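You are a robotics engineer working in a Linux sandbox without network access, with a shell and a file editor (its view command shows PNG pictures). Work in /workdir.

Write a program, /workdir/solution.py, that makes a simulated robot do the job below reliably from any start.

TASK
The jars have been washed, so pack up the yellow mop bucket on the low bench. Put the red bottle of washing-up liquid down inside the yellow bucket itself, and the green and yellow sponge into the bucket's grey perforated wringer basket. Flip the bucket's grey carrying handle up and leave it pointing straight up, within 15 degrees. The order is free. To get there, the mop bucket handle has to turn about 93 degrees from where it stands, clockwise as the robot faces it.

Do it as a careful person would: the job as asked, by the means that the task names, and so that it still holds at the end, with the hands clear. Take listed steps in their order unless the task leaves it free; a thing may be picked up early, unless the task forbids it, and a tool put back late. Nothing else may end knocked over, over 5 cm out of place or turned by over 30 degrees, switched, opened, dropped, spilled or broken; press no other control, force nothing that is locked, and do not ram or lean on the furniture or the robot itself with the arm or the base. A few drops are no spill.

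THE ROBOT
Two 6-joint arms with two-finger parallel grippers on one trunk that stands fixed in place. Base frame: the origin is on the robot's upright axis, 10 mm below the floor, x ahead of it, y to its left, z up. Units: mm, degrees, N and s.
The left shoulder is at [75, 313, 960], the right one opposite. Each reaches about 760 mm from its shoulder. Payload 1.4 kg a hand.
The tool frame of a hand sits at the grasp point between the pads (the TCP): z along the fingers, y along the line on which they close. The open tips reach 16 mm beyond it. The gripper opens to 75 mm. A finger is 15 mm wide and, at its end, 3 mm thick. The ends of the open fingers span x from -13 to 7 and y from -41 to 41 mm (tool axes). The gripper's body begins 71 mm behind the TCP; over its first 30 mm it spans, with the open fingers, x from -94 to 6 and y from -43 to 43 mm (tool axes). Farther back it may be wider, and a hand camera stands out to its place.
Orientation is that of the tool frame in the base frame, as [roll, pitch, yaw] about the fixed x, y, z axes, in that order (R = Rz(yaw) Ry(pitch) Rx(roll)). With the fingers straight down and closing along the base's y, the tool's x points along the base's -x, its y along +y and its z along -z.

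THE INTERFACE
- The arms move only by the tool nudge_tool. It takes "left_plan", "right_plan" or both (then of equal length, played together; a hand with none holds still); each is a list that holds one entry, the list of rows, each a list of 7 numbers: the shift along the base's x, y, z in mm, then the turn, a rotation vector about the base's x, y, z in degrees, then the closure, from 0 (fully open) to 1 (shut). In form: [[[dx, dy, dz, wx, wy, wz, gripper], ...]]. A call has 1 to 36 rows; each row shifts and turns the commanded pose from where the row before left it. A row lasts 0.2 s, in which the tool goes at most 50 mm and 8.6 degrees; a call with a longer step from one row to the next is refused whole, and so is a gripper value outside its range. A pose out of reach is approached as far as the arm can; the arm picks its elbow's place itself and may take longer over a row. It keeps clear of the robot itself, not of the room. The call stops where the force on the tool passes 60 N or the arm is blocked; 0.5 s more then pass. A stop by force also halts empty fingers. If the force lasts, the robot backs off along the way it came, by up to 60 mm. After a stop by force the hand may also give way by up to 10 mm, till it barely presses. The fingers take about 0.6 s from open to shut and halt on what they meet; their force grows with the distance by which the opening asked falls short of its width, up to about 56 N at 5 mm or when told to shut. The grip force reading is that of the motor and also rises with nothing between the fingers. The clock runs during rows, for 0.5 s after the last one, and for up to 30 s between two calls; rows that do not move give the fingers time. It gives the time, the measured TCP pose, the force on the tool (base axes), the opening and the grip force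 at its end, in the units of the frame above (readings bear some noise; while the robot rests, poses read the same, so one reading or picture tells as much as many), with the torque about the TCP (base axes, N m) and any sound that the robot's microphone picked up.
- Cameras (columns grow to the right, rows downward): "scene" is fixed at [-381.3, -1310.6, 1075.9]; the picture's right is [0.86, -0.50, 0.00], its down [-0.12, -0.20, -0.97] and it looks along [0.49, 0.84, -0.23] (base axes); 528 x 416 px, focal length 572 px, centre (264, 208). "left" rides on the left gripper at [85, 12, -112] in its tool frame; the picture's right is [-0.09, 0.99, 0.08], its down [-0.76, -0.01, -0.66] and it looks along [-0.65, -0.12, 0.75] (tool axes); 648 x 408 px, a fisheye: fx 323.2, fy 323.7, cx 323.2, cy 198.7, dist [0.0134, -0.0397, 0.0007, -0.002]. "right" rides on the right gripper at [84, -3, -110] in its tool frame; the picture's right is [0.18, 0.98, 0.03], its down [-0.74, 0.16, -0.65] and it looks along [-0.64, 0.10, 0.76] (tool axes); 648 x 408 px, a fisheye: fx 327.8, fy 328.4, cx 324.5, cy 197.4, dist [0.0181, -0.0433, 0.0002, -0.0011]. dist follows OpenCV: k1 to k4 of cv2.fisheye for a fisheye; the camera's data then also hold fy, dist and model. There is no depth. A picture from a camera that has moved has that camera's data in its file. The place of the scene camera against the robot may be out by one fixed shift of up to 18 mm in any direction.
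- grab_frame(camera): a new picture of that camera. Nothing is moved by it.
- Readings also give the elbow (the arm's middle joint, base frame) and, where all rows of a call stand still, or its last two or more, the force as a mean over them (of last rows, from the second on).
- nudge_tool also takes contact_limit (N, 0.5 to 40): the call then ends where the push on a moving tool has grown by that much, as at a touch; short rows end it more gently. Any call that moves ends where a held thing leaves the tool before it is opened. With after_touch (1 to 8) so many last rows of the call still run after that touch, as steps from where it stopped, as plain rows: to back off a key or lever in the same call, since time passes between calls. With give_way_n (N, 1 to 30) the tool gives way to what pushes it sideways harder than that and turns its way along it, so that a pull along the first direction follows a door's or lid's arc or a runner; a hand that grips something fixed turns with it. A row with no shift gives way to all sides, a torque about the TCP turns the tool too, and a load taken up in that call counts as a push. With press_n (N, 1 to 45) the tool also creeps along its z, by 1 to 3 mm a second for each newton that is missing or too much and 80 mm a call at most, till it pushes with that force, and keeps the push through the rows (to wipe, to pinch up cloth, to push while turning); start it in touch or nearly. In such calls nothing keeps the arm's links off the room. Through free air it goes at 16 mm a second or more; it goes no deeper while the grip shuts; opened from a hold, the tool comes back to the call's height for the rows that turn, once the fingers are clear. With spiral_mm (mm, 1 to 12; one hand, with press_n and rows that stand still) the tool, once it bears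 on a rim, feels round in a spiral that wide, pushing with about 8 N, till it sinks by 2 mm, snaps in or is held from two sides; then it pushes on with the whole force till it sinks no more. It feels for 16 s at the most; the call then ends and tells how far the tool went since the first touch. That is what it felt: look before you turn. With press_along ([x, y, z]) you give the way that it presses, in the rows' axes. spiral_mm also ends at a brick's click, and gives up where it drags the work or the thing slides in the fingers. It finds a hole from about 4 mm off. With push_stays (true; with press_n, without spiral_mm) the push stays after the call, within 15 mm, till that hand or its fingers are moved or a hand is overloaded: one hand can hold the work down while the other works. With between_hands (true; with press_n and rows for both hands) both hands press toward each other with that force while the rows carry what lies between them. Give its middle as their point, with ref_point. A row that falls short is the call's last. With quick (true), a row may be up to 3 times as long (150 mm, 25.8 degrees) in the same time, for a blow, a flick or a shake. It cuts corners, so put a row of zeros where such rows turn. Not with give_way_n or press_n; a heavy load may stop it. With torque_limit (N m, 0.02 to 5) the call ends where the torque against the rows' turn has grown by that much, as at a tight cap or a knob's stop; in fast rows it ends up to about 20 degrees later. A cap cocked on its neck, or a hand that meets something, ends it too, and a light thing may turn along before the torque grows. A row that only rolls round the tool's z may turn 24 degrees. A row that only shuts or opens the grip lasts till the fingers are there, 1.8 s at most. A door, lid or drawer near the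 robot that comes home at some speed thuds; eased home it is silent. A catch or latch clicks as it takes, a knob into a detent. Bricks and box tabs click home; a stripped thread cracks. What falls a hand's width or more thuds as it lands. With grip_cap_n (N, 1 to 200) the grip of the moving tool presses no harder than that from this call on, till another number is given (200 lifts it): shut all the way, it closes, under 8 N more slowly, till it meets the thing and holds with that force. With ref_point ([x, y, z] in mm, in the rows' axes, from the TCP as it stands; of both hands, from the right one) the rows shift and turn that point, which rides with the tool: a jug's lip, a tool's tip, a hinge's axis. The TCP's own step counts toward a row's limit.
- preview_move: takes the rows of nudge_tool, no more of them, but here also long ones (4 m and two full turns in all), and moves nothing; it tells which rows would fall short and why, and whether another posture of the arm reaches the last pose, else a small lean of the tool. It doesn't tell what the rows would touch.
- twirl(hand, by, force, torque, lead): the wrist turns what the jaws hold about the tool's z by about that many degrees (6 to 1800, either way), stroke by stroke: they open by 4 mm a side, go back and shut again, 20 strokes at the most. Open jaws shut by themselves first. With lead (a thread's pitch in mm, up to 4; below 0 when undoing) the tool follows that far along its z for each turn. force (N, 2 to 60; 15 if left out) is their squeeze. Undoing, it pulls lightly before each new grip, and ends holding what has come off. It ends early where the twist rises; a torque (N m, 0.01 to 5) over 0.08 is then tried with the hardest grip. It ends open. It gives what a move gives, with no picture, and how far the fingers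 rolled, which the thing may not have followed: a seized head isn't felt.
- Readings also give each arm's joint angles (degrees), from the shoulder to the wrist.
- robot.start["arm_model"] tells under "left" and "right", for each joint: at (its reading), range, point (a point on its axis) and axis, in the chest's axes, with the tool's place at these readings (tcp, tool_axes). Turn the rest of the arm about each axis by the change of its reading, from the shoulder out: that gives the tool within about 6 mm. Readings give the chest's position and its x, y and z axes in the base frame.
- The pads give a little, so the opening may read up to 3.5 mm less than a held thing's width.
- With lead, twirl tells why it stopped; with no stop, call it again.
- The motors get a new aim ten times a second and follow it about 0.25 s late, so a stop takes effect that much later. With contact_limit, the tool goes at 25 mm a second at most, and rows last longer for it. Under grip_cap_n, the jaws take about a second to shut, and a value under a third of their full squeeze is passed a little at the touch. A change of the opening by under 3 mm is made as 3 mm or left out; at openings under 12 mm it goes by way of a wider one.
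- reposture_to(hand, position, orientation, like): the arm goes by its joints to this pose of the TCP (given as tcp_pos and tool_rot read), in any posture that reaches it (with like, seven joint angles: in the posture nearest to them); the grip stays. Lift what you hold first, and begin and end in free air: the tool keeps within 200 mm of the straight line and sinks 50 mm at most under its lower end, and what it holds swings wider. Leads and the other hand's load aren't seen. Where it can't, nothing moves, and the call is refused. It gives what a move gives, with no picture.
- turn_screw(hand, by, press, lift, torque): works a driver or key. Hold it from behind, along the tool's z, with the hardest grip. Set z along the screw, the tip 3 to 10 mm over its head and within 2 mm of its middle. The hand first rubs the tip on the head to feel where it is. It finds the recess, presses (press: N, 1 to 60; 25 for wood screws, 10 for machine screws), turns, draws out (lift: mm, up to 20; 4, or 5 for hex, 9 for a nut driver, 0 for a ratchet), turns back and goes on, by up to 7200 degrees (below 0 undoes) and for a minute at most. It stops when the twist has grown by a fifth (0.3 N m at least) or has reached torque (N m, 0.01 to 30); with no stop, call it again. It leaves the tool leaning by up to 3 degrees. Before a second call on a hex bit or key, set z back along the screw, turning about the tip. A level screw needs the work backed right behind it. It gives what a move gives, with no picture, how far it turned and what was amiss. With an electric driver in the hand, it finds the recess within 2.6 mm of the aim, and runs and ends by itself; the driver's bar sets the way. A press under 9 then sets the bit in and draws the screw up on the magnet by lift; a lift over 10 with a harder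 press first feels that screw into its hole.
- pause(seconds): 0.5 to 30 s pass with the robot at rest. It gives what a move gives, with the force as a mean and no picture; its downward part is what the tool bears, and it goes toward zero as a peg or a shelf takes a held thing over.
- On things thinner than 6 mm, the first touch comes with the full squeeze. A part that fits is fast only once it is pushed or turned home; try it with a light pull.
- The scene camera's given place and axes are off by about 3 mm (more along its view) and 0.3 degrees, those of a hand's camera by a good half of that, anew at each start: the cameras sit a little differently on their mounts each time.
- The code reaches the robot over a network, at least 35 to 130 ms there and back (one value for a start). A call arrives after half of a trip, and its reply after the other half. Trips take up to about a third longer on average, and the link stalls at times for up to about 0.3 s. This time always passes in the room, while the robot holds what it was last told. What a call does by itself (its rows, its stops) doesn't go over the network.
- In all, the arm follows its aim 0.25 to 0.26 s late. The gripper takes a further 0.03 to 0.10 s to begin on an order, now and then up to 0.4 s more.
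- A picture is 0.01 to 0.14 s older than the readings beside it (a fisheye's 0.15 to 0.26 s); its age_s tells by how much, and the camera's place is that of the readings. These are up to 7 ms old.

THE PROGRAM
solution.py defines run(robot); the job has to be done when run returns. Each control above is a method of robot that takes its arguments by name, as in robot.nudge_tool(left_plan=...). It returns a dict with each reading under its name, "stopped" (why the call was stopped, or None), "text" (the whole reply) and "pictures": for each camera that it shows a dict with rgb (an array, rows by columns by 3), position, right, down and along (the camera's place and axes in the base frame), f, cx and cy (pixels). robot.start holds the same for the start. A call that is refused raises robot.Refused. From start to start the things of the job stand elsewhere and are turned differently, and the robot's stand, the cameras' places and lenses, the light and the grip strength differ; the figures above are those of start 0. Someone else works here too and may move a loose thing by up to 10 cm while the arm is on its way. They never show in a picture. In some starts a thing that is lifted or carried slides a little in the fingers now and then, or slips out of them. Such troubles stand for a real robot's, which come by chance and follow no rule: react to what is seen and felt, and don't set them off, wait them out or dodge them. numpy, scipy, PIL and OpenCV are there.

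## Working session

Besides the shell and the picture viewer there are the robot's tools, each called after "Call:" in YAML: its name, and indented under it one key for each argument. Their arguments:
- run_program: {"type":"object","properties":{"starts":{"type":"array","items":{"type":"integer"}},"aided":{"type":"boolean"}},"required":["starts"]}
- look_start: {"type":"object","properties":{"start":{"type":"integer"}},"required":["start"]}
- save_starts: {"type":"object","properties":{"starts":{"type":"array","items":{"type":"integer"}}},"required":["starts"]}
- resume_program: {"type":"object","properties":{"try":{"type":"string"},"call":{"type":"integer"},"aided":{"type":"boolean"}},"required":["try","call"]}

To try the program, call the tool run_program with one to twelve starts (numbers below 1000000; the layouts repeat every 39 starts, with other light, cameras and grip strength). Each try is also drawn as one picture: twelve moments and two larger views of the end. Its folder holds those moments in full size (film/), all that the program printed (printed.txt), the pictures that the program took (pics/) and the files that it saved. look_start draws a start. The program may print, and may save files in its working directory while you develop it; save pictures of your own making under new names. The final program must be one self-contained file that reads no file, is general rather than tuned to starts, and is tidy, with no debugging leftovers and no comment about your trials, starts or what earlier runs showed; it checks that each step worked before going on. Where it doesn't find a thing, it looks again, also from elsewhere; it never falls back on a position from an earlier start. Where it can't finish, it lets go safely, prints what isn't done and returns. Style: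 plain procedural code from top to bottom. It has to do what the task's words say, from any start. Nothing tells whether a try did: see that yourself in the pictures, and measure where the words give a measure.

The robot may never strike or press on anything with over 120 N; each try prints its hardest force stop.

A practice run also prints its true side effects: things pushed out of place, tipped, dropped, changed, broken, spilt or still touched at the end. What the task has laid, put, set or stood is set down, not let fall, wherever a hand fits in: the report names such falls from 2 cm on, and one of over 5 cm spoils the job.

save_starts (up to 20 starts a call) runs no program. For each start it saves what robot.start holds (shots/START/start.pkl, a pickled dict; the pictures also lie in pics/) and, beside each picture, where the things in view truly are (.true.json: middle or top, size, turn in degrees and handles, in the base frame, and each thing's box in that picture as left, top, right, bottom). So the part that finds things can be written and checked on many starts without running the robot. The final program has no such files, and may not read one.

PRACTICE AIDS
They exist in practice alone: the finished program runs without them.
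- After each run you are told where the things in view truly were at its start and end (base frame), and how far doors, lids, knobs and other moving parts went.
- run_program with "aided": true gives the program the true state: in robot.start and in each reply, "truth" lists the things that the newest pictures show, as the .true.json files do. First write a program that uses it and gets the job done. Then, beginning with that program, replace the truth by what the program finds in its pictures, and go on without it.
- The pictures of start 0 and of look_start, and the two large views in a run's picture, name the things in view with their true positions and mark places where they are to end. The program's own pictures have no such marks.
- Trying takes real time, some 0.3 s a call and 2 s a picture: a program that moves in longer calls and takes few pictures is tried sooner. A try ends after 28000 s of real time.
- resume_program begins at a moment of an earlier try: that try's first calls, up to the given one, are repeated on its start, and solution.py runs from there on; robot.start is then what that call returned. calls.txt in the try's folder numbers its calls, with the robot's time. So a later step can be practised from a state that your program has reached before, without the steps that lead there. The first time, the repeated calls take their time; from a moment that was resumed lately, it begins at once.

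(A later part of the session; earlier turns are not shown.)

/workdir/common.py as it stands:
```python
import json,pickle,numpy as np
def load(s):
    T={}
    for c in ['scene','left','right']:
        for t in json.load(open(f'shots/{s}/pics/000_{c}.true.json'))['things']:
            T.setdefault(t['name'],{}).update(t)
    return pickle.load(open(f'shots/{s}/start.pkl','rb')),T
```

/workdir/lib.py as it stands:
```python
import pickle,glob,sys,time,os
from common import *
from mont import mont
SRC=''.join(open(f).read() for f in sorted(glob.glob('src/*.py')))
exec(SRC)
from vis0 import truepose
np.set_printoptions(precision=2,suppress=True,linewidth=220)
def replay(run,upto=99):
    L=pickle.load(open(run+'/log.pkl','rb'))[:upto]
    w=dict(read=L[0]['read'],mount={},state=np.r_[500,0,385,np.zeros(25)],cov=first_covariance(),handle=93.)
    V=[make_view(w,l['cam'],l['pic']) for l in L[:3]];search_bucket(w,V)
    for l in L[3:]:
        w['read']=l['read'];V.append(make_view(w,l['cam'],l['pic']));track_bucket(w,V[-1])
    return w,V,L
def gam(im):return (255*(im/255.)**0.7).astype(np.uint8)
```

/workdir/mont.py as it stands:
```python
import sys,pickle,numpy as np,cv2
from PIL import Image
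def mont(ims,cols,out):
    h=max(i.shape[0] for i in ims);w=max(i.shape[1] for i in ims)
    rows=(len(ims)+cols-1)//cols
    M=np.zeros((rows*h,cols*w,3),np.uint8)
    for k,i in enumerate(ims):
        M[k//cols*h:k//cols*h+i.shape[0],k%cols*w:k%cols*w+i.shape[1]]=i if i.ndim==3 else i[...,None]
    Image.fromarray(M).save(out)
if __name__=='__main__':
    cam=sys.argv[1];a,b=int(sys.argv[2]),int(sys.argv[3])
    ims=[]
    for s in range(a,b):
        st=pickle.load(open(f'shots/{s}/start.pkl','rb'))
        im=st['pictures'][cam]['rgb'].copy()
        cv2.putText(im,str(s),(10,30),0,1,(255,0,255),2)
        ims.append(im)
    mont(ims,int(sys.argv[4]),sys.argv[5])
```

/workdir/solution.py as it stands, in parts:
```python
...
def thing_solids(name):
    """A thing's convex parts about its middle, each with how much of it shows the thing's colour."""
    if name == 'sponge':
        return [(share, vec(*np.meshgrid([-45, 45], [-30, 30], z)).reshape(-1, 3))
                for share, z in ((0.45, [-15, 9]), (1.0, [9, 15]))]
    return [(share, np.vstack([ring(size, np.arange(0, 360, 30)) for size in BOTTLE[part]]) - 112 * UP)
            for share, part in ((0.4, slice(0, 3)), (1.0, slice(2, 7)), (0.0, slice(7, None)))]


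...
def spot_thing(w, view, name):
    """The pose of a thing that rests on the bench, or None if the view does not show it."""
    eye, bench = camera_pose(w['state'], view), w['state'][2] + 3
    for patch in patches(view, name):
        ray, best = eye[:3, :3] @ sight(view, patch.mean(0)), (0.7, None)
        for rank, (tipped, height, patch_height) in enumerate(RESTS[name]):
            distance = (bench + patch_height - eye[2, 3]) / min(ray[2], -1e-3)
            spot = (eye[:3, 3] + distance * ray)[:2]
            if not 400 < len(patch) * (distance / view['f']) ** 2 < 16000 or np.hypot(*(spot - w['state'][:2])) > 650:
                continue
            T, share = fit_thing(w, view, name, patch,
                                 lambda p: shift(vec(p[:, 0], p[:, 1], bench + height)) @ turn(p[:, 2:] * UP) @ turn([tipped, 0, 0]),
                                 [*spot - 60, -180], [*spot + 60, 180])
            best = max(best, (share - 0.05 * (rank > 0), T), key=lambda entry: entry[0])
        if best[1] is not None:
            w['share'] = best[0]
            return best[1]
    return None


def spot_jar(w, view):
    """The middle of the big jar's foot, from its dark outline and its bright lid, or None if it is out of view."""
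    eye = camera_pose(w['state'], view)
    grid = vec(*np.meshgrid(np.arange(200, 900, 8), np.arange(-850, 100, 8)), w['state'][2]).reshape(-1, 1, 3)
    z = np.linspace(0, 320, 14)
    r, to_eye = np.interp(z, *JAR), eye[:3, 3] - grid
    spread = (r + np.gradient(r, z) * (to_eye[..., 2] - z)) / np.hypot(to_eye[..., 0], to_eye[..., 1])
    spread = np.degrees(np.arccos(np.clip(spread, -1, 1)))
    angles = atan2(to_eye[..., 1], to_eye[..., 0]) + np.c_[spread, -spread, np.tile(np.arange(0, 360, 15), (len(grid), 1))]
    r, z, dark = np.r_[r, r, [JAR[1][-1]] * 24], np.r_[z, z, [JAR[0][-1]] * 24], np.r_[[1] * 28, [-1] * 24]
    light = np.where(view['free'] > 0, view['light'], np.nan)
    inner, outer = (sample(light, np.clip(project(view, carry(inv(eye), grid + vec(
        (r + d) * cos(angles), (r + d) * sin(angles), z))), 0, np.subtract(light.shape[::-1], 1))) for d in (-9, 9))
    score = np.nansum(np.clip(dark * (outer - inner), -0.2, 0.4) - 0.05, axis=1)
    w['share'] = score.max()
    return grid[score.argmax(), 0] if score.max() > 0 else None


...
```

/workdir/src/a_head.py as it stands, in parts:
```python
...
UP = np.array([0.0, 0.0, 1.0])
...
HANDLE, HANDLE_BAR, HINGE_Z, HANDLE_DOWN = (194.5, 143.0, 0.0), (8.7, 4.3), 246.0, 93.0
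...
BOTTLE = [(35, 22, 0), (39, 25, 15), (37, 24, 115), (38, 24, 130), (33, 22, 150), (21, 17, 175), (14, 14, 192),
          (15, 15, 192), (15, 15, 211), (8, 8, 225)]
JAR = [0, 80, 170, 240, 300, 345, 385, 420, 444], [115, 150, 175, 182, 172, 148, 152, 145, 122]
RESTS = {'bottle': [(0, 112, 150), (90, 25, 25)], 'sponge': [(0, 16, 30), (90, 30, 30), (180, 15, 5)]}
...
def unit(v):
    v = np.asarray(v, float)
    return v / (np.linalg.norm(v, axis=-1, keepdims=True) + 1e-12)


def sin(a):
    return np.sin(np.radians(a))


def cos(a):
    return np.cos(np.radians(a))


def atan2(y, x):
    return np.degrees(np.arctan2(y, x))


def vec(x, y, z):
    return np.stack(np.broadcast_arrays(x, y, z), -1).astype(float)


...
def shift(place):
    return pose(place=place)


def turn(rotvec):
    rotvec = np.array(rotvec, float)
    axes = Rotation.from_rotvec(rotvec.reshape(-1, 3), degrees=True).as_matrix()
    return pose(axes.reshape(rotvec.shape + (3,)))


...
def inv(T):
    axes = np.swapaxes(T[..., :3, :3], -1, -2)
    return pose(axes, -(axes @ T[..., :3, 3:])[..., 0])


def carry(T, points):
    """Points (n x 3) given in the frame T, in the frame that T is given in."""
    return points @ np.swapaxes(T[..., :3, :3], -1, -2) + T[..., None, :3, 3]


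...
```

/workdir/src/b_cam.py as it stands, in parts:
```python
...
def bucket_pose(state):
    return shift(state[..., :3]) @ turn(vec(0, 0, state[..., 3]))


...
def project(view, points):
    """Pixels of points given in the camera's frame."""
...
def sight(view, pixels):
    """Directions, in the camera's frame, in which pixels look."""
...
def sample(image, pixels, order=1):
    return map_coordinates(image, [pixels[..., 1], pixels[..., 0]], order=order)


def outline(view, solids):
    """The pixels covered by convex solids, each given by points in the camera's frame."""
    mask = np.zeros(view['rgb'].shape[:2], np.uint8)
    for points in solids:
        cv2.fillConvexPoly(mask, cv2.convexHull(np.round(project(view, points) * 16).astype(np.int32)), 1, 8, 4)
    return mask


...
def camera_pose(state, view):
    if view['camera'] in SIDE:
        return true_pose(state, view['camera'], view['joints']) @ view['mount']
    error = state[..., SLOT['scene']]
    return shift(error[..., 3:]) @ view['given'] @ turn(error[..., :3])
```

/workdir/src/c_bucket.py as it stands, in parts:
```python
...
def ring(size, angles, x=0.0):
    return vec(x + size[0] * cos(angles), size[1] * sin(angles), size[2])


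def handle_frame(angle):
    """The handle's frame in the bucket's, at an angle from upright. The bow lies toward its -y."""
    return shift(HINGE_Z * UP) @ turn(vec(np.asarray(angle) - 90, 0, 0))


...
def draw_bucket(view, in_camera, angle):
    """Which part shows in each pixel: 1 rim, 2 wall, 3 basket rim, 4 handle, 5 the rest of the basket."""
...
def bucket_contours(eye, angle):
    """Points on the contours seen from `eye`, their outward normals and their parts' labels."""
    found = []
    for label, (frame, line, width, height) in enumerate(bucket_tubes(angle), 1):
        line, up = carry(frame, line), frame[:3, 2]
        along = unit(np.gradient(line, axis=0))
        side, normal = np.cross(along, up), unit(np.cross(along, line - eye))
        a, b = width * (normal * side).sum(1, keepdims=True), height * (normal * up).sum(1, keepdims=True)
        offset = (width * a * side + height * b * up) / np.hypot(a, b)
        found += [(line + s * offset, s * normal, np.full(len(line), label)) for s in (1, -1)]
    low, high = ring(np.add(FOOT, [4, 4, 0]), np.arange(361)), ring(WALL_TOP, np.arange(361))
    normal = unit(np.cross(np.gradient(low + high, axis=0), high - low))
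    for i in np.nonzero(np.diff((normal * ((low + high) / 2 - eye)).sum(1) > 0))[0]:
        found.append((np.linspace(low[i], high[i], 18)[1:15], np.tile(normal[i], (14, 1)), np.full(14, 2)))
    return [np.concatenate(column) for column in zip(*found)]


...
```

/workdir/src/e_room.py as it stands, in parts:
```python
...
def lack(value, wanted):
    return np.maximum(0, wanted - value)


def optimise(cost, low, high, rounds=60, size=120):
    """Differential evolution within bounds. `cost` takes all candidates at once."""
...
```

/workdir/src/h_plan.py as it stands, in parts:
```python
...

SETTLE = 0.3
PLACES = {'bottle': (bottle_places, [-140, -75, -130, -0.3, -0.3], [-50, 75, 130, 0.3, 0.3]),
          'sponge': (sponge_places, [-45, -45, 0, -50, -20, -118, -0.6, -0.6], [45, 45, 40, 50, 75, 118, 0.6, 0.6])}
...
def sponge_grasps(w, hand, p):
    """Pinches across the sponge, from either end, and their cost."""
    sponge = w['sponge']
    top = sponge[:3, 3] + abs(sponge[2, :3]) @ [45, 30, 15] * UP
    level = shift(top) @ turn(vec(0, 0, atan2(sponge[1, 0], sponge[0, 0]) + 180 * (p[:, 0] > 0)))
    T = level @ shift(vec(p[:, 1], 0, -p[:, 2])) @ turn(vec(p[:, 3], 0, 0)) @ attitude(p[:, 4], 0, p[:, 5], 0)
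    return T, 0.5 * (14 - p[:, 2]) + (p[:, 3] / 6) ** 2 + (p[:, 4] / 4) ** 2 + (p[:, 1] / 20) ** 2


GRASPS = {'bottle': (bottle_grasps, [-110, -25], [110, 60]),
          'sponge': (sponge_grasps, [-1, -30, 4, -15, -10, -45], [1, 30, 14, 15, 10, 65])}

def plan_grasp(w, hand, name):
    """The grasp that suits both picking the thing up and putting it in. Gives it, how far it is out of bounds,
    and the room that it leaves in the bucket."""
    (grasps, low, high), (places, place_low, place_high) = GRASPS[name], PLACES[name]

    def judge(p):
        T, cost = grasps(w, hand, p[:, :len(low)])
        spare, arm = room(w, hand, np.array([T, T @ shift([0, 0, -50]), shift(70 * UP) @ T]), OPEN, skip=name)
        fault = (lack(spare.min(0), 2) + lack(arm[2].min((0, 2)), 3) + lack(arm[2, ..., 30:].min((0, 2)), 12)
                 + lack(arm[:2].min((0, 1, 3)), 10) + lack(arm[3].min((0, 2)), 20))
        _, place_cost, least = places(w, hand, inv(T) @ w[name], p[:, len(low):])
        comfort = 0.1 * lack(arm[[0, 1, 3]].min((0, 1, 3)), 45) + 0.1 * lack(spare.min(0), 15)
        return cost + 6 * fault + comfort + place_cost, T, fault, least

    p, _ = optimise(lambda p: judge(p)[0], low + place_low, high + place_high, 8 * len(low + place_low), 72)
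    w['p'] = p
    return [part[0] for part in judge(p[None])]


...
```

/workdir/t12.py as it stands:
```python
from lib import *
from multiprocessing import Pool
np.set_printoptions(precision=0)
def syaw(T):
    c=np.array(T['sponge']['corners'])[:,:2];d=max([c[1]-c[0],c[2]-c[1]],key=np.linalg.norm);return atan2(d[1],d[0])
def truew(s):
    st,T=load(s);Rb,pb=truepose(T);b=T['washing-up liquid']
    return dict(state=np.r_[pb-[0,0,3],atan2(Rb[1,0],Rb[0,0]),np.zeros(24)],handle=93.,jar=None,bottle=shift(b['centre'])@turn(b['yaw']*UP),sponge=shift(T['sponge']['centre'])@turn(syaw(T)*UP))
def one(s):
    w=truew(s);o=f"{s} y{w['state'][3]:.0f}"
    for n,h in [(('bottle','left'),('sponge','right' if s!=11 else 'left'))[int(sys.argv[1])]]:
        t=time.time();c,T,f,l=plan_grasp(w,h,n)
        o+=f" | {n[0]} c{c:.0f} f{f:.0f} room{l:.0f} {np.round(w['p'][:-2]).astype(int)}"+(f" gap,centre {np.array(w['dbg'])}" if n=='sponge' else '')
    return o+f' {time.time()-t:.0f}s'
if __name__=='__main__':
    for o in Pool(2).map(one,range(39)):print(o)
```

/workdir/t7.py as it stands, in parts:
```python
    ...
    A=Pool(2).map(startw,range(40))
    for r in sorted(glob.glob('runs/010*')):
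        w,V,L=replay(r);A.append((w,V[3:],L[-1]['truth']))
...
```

View /workdir/v/a.png

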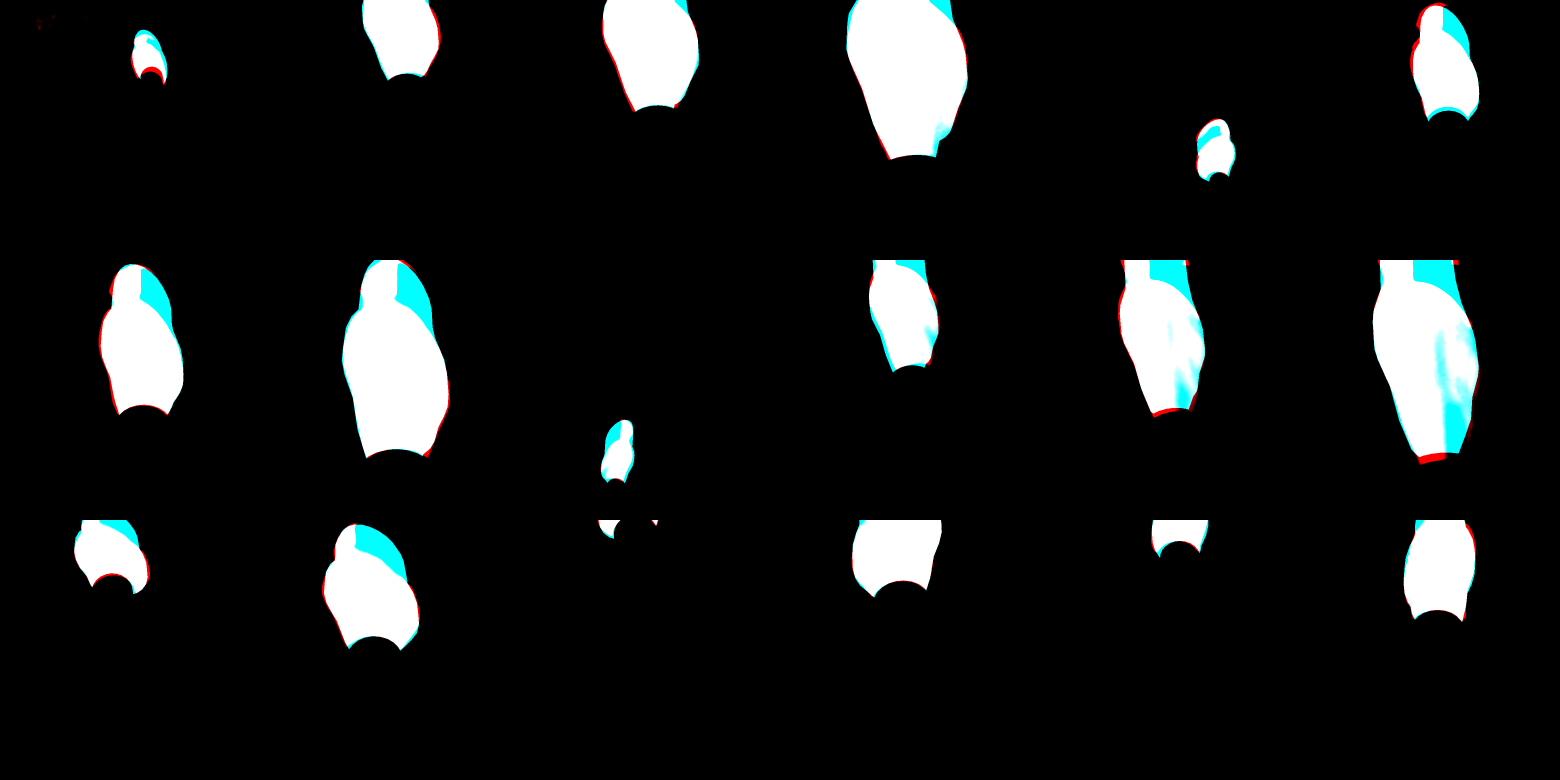

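```bash
cd /workdir && export OMP_NUM_THREADS=1 OPENBLAS_NUM_THREADS=1 && python - <<'E'
import re
s=open('src/a_head.py').read()
s=re.sub(r"BOTTLE = \[.*?\]\n","""BOTTLE = [(36, 22, 0), (39, 24, 20), (35, 23, 90), (38.5, 25, 112), (37.5, 24, 132), (27, 19, 153), (12, 12, 192),
          (15, 15, 192), (15, 15, 211), (8, 8, 225)]
""",s,flags=re.S)
open('src/a_head.py','w').write(s)
s=open('src/h_plan.py').read()
s=s.replace("SETTLE = 0.3\n","").replace("SETTLE","0.15")
s=s.replace("return T, 0.5 * (14 - p[:, 2]) + (p[:, 3] / 6) ** 2 + (p[:, 4] / 4) ** 2 + (p[:, 1] / 20) ** 2","return T, 1.5 * lack(p[:, 2], 12) + (p[:, 3] / 6) ** 2 + (p[:, 4] / 4) ** 2 + (p[:, 1] / 16) ** 2")
s=s.replace("[-1, -30, 4, -15, -10, -45], [1, 30, 14, 15, 10, 65]","[-1, -28, 4, -15, -10, -45], [1, 28, 14, 15, 10, 60]")
s=s.replace("""    p, _ = optimise(lambda p: judge(p)[0], low + place_low, high + place_high, 8 * len(low + place_low), 72)
""","""    found = []
    for quarter in np.ndindex(2, 2):
        bounds = np.array([low + place_low, high + place_high])
        bounds[quarter, [0, 1]] = bounds[:, :2].mean(0)
        found.append(optimise(lambda p: judge(p)[0], *bounds, 7 * bounds.shape[1], 60))
    p = min(found, key=lambda entry: entry[1])[0]
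""")
open('src/h_plan.py','w').write(s)
E
cat > src/f_things.py <<'E'


# ---------------------------------------------------------------- seeing the bottle, the sponge and the jar

def thing_solids(name):
    """A thing's convex parts about its middle, each with how much of it shows the thing's colour."""
    if name == 'sponge':
        corners = np.array([[45, 25], [40, 30]])[:, None] * [[1, 1], [1, -1], [-1, 1], [-1, -1]]
        return [(share, vec(corners[..., :1], corners[..., 1:], z).reshape(-1, 3))
                for share, z in ((0.5, [-14, 9]), (1.0, [9, 15]))]
    return [(share, np.vstack([ring(size, np.arange(0, 360, 30)) for size in BOTTLE[first:last]]) - 112 * UP)
            for share, first, last in ((0.4, 0, 4), (0.85, 3, 6), (0.85, 5, 7), (0.0, 7, 10))]


def patches(view, name):
    """The pixels of each patch of a thing's colour, the most vivid first."""
    colour, least = view[name] * view['free'], {'bottle': 0.36, 'sponge': 0.1}[name]
    _, labels, stats, _ = cv2.connectedComponentsWithStats((colour > least).astype(np.uint8))
    vivid = np.bincount(labels.ravel(), (colour - least).ravel()) / stats[:, 4] ** 0.75
    return [np.argwhere(labels == i)[:, ::-1] for i in np.argsort(-vivid) if i and stats[i, 4] >= 40]


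def fit_thing(w, view, name, patch, poses, low, high):
    """The pose, out of `poses(p)`, whose outline matches a patch best, and how well (1 is perfect)."""
    to_camera, solids = inv(camera_pose(w['state'], view)), thing_solids(name)
    inside = np.zeros_like(view['free'])
    inside[patch[:, 1], patch[:, 0]] = 1
    bucket = cv2.dilate(draw_bucket(view, to_camera @ bucket_pose(w['state']), w['handle']), np.ones((5, 5))) > 0
    scale = 60 / np.ptp(patch, axis=0).max()
    offset = 70 - scale * patch.mean(0)
    colour, yellow, free, bucket, inside = (
        cv2.warpAffine(image.astype(np.float32), np.c_[scale * np.eye(2), offset], (140, 140))
        for image in (view[name], view['yellow'], view['free'], bucket, inside))
    level = np.percentile(colour[inside > 0.5], 70)
    around = (cv2.dilate(inside, np.ones((31, 31))) - cv2.dilate(inside, np.ones((15, 15)))) > 0.5
    ground = np.clip(np.percentile(colour[around], 85), 0, 0.7 * level)
    paint = np.clip(4 * (colour - ground) / (level - ground) - {'bottle': 0.8, 'sponge': 1.2}[name], 0, 1)
    if name == 'sponge':
        paint = np.maximum(paint * (yellow * bucket < 0.5), np.clip(2 * yellow - 0.4, 0, 0.5) * (1 - bucket))
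    paint, seen = paint.astype(np.float32), ((free > 0.5) & ((bucket < 0.5) | (paint > 0.6))).astype(np.uint8)

    def drawings(p):
        parts = [carry(to_camera @ poses(p), points) for _, points in solids]
        corners = [np.round(16 * (scale * project(view, part) + offset)).astype(np.int32) for part in parts]
        for i, order in enumerate(np.argsort([-np.linalg.norm(part.mean(1), axis=1) for part in parts], axis=0).T):
            drawn = np.zeros_like(paint)
            for k in order:
                cv2.fillConvexPoly(drawn, cv2.convexHull(corners[k][i]), solids[k][0], 8, 4)
            yield drawn

    p, _ = optimise(lambda p: np.array([cv2.norm(drawn, paint, cv2.NORM_L2SQR, seen) for drawn in drawings(p)]),
                    low, high, 30, 12 * len(low))
    drawn = next(drawings(p[None]))
    zone = seen * (drawn + inside > 0)
    match = 1 - (zone * (drawn - paint) ** 2).sum() / ((zone * paint ** 2).sum() + 1)
    return poses(p[None])[0], match - lack((seen * drawn).sum() / (drawn.sum() + 1), 0.6)


def spot_thing(w, view, name):
    """The pose of a thing that rests on the bench, or None if the view does not show it."""
    eye, bench, best = camera_pose(w['state'], view), w['state'][2] + 3, (0.72, None)
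    for patch in patches(view, name):
        rays = sight(view, patch) @ eye[:3, :3].T
        ray = unit(rays.mean(0))
        for rank, (tipped, height, patch_height) in enumerate(RESTS[name]):
            distance = (bench + patch_height - eye[2, 3]) / min(ray[2], -1e-3)
            spot = (eye[:3, 3] + distance * ray)[:2]
            if 300 < len(patch) * (distance / view['f']) ** 2 < 16000 and np.hypot(*(spot - w['state'][:2])) < 600:
                resting = shift((bench + height) * UP) @ turn([tipped, 0, 0])
                T, match = fit_thing(w, view, name, patch, lambda p: shift(p * [1, 1, 0]) @ turn(p * UP) @ resting,
                                     [*spot - 60, -180], [*spot + 60, 180])
                best = max(best, (match - 0.05 * (rank > 0), T), key=lambda entry: entry[0])
        if best[1] is not None:
            break
    w['share'] = best[0]
    return best[1]


def refit_thing(w, view, name, expected, slack):
    """The pose of a thing that is within `slack` (a shift and a turn, in its own frame) of where it is expected."""
    covered = outline(view, [carry(inv(camera_pose(w['state'], view)) @ expected, points) for _, points in thing_solids(name)])
    patch = max(patches(view, name), key=lambda pixels: sample(covered, pixels, 0).sum(), default=None)
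    if patch is None:
        return None
    T, match = fit_thing(w, view, name, patch, lambda p: expected @ shift(p[:, :3]) @ turn(p[:, 3:]), -np.array(slack), slack)
    w['share'] = match
    return T if match > 0.65 else None


def spot_jar(w, views):
    """The middle of the big jar's foot, from its dark outline and its bright lid, or None if it is out of view."""
    grid = vec(*np.meshgrid(np.arange(200, 900, 8), np.arange(-850, 100, 8)), w['state'][2]).reshape(-1, 3)
    grid, score = grid[np.linalg.norm(grid - w['state'][:3], axis=1) > 330, None], 0
    z = np.linspace(0, 320, 14)
    r = np.interp(z, *JAR)
    radii, heights, dark = np.r_[r, r, [JAR[1][-1]] * 24], np.r_[z, z, [JAR[0][-1]] * 24], np.r_[[1] * 28, [-1] * 24]
    for view in views:
        eye = camera_pose(w['state'], view)
        x, y, height = np.moveaxis(eye[:3, 3] - grid, -1, 0)
        spread = np.degrees(np.arccos(np.clip((r + np.gradient(r, z) * (height - z)) / np.hypot(x, y), -1, 1)))
        angles = atan2(y, x) + np.c_[spread, -spread, np.tile(np.arange(0, 360, 15), (len(grid), 1))]
        light = np.where(view['free'] > 0, view['light'], np.nan)
        inner, outer = (project(view, carry(inv(eye), grid + vec(size * cos(angles), size * sin(angles), heights)))
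                        for size in (radii - 9, radii + 9))
        inner, outer = (sample(light, np.clip(pixels, 0, np.subtract(light.shape[::-1], 1)), 0) for pixels in (inner, outer))
        score = score + np.nansum(np.clip(dark * (outer - inner), -0.25, 0.25) - 0.06, axis=1)
    w['share'] = score.max()
    return grid[score.argmax(), 0] if score.max() > 0 else None


def spot_handle(w, views):
    """The angle from upright at which a smooth grey bar with two edges shows best, and how clearly."""
    angles, score = np.arange(-93, 93.1, 1.0), 0
    frames, line = bucket_pose(w['state']) @ handle_frame(angles), ring(HANDLE, np.linspace(195, 345, 61))
    along, up = unit(np.gradient(carry(frames, line), axis=1)), frames[:, None, :3, 2]
    for view in views:
        eye = camera_pose(w['state'], view)
        normal = unit(np.cross(along, carry(frames, line) - eye[:3, 3]))
        half = np.hypot(HANDLE_BAR[0] * (normal * np.cross(along, up)).sum(-1), HANDLE_BAR[1] * (normal * up).sum(-1))
        middle, edge = (project(view, carry(inv(eye), carry(frames, line) + s * half[..., None] * normal)) for s in (0, 1))
        across, colours = edge - middle, np.log(cv2.GaussianBlur(view['rgb'].astype(np.float32), (0, 0), 0.8) + 10)
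        inside, *beside = (np.stack([sample(channel, middle + s * (across + 3 * unit(across))) for channel in cv2.split(colours)], -1)
                           for s in (0, -1, 1))
        contrast = np.clip([np.linalg.norm(side - inside, axis=-1) for side in beside], 0, 0.4).mean(0)
        rough = np.clip(np.linalg.norm(np.gradient(inside, axis=1), axis=-1), 0, 0.2)
        merit = contrast - 0.12 - 2 * rough - 0.5 * np.clip(sample(view['yellow'], middle) - 0.4, 0, 1)
        score = score + (merit * sample(view['free'], middle, 0)).sum(1)
    w['score'] = score
    return angles[score.argmax()], score.max()
E
python t12.py 1 & 
cat > t15.py <<'E'
from lib import *
A=pickle.load(open('A.pkl','rb'))
print([(k,*np.round(spot_handle(w,V)).astype(int).tolist()) for k,(w,V,T) in enumerate(A)])
for r in sorted(glob.glob('runs/010*')):
    w,V,L=replay(r);t=L[-1]['truth'].get('jar lid',{'centre':[0,0]})['centre'][:2]
    print(r,[(spot_jar(w,[V[i] for i in idx])[:2]-t,round(float(w['share']),1)) for idx in ([4],[0,1,2,4],[1,4,6])])
E
python t15.py; wait
```

```text
[(0, 72, -3), (1, 89, 23), (2, 88, 3), (3, 87, 18), (4, 88, 1), (5, 88, 13), (6, 89, 21), (7, 92, 17), (8, 85, 15), (9, 93, 20), (10, 89, 19), (11, 91, 9), (12, 83, 1), (13, 92, 17), (14, 91, 20), (15, 85, 15), (16, 88, 17), (17, 91, 20), (18, 92, 21), (19, 89, 15), (20, 88, 2), (21, 90, 15), (22, 88, 8), (23, 88, -6), (24, 86, 20), (25, 87, 21), (26, 88, 24), (27, 91, 28), (28, 89, 29), (29, 90, 21), (30, 93, 26), (31, 91, 15), (32, 88, -1), (33, 93, 19), (34, 78, 4), (35, 83, 6), (36, 88, 22), (37, 92, 22), (38, 84, 18), (39, 91, 16), (40, 78, -9), (41, 85, 6), (42, 85, 7), (43, 90, 22), (44, 89, 10), (45, 90, 19), (46, 91, 35), (47, 87, 15), (48, 90, 24), (49, 77, 4), (50, 90, 23), (51, 90, 21)]
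runs/010_start0 [(array([ 8., -6.]), 3.2), (array([ 8., -6.]), 11.2), (array([ 8., -6.]), 7.4)]
runs/010_start10 [(array([11.,  8.]), 4.0), (array([-5.,  8.]), 9.0), (array([11.,  8.]), 8.7)]
runs/010_start11 [(array([816.,  22.]), 2.4), (array([824.,   6.]), 5.7), (array([800., -34.]), 5.2)]
runs/010_start15 [(array([-1., -4.]), 4.6), (array([-1.,  4.]), 10.9), (array([-1.,  4.]), 9.4)]
runs/010_start20 [(array([-22.,   4.]), 3.8), (array([10., 12.]), 7.0), (array([-22.,   4.]), 8.9)]
runs/010_start24 [(array([1., 6.]), 4.2), (array([-7.,  6.]), 10.9), (array([-7.,  6.]), 12.0)]
runs/010_start27 [(array([-42.,  -1.]), 3.7), (array([14., -9.]), 8.0), (array([-42.,  -9.]), 7.0)]
runs/010_start29 [(array([-50.,   3.]), 4.7), (array([-26.,   3.]), 10.3), (array([-50.,  -5.]), 9.2)]
runs/010_start30 [(array([17., 15.]), 3.4), (array([-15.,   7.]), 8.5), (array([17., -1.]), 9.6)]
runs/010_start34 [(array([125., 160.]), 2.2), (array([-27.,  16.]), 4.8), (array([-27.,   0.]), 5.3)]
runs/010_start8 [(array([-48.,   5.]), 2.8), (array([-32.,  13.]), 8.6), (array([-24.,  21.]), 6.3)]
runs/010_start9 [(array([-17.,   6.]), 3.4), (array([-17.,   6.]), 8.5), (array([23., -2.]), 8.6)]
0 y164 | s c74 f7 room13 [  1 -28   4 -15 -10  33  28  -1   0   3  34 -86] gap,centre [ 0. 25.] 8s
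1 y-178 | s c5 f0 room16 [  0 -19  12   0   0  45 -13 -15   0   3  14 -13] gap,centre [ 0. 19.] 8s
2 y1 | s c21 f0 room9 [ -1  28  12   0   1 -17 -23  14   9   1  59  15] gap,centre [ 9. 45.] 8s
3 y-165 | s c12 f0 room10 [  0 -15   9  -7   0  10   1  19   0   2   7 116] gap,centre [ 0. 15.] 8s
4 y170 | s c5 f0 room16 [  0 -16  13   0   0  31  18 -13   0  -2   6 -95] gap,centre [ 0. 23.] 8s
5 y-178 | s c45 f0 room-1 [  0  28   6  -9   0   2 -27  -3  22   3  61   6] gap,centre [22. 56.] 8s
6 y2 | s c66 f0 room-1 [   0  -27    9   -6   -4   41  -37  -34    4   -3   41 -101] gap,centre [ 4. 39.] 7s
7 y24 | s c12 f0 room10 [ -1  23  11   0   0 -28 -16 -15   0  -1  46   0] gap,centre [ 0. 31.] 8s
8 y-8 | s c6 f0 room16 [  0 -15  12   1   0  37  -5  26   0   0  15  88] gap,centre [ 0. 27.] 7s
9 y6 | s c16 f0 room9 [  0 -25  12  -2   7  41  14  35   2  -1  45  92] gap,centre [ 2. 36.] 7s
10 y-169 | s c422 f64 room9 [ -1 -18   4 -15 -10  27  25  -3   0   6  28 -94] gap,centre [ 0. 21.] 8s
11 y-123 | s c167 f22 room16 [  0 -28   4  15   6  40   2  15   0  -9  16  74] gap,centre [ 0. 18.] 7s
12 y179 | s c6 f0 room16 [  0 -16  12   0   0  36  -9  24   0  -1  15  91] gap,centre [ 0. 27.] 7s
13 y3 | s c26 f0 room9 [  0  15   8   6  -1   1 -19 -14   6  -5  40  -5] gap,centre [ 6. 34.] 5s
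14 y-175 | s c15 f0 room16 [  1 -20   9   6   3  35 -13  16   0  -1   6  87] gap,centre [ 0. 20.] 5s
15 y-9 | s c7 f0 room15 [  0 -24  12   1   1  47  -9 -13   0  -4  19  -3] gap,centre [ 0. 20.] 8s
16 y-169 | s c9 f0 room11 [  0 -19  12  -3   0   9  -4  17   0   6   5 111] gap,centre [ 0. 13.] 8s
17 y-172 | s c10 f0 room13 [  0  16  11   0   3 -33 -17 -20   0   3  36  -6] gap,centre [ 0. 32.] 5s
18 y-87 | s c5 f0 room15 [  0 -19  12  -1   0  43 -13 -15   0   3  13 -11] gap,centre [ 0. 19.] 5s
19 y-6 | s c28 f0 room9 [  1  27   4  12  -2   2 -22  -8   0  -6  45  -2] gap,centre [ 0. 31.] 5s
20 y-12 | s c12 f0 room9 [  0 -19  12   1  -3  41  38  -4   2   7  43 -95] gap,centre [ 2. 34.] 5s
21 y-16 | s c87 f3 room-2 [  1 -28   4   7  -1  43 -44 -18   0  -6  39 -91] gap,centre [ 0. 36.] 5s
22 y0 | s c66 f0 room-2 [   0  -27   13    1   -1   43  -44  -27    5    3   40 -106] gap,centre [ 5. 41.] 5s
23 y1 | s c13 f0 room9 [  0  17  10   2  -2 -11 -24  -3   0 -15  37  11] gap,centre [ 0. 30.] 5s
24 y-3 | s c5 f0 room16 [   0  -16   12    1    0   29   18  -11    0    0    7 -113] gap,centre [ 0. 22.] 5s
25 y-165 | s c24 f0 room9 [  0  -5   4 -13   1   0 -17  -9   0   2  20  17] gap,centre [ 0. 20.] 5s
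26 y-4 | s c16 f0 room12 [  0  28   9   3   4 -16 -21 -10   0 -10  44  14] gap,centre [ 0. 32.] 5s
27 y-99 | s c15 f0 room16 [  1 -28   8  -7  -1  37   3  13   0 -17   5  90] gap,centre [ 0. 17.] 5s
28 y-88 | s c5 f0 room16 [  0 -19  12   0   0  46 -17 -11   0   1  14  -3] gap,centre [ 0. 20.] 5s
29 y-160 | s c51 f5 room16 [  1 -28   4   2   0  44  -5   9   0 -19   9  69] gap,centre [ 0. 15.] 5s
30 y-151 | s c6 f0 room12 [  1 -20  12   0   0  34  -5 -18   0   9   7 -47] gap,centre [ 0. 15.] 5s
31 y9 | s c33 f0 room-0 [  0  17  10   3  -1  14 -19 -19  21  -3  50  -1] gap,centre [21. 45.] 5s
32 y-8 | s c21 f0 room9 [  0  27  12   0   0  -2 -26  -7   8  -5  47  16] gap,centre [ 8. 38.] 5s
33 y-86 | s c22 f0 room7 [  1   5  12   2  -1   6 -13 -21  14   2  37 -19] gap,centre [14. 37.] 5s
34 y74 | s c41 f0 room-10 [  1   2  12   1   1  25  -3 -26  31  -1  45 -12] gap,centre [31. 49.] 5s
35 y89 | s c11 f0 room9 [ -1  22  11   0   0 -14 -12 -22   0   7  42 -19] gap,centre [ 0. 31.] 5s
36 y-158 | s c8 f0 room16 [   0  -11   12    3    1   32   20  -11    0   -2    2 -104] gap,centre [ 0. 23.] 5s
37 y-80 | s c11 f0 room9 [ -1  15  11   0  -2 -15 -18 -17   0   5  38 -15] gap,centre [ 0. 31.] 5s
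38 y12 | s c34 f0 room-3 [  1   8  12   0   1  13 -25  -6  24   3  45   4] gap,centre [24. 46.] 5s
```

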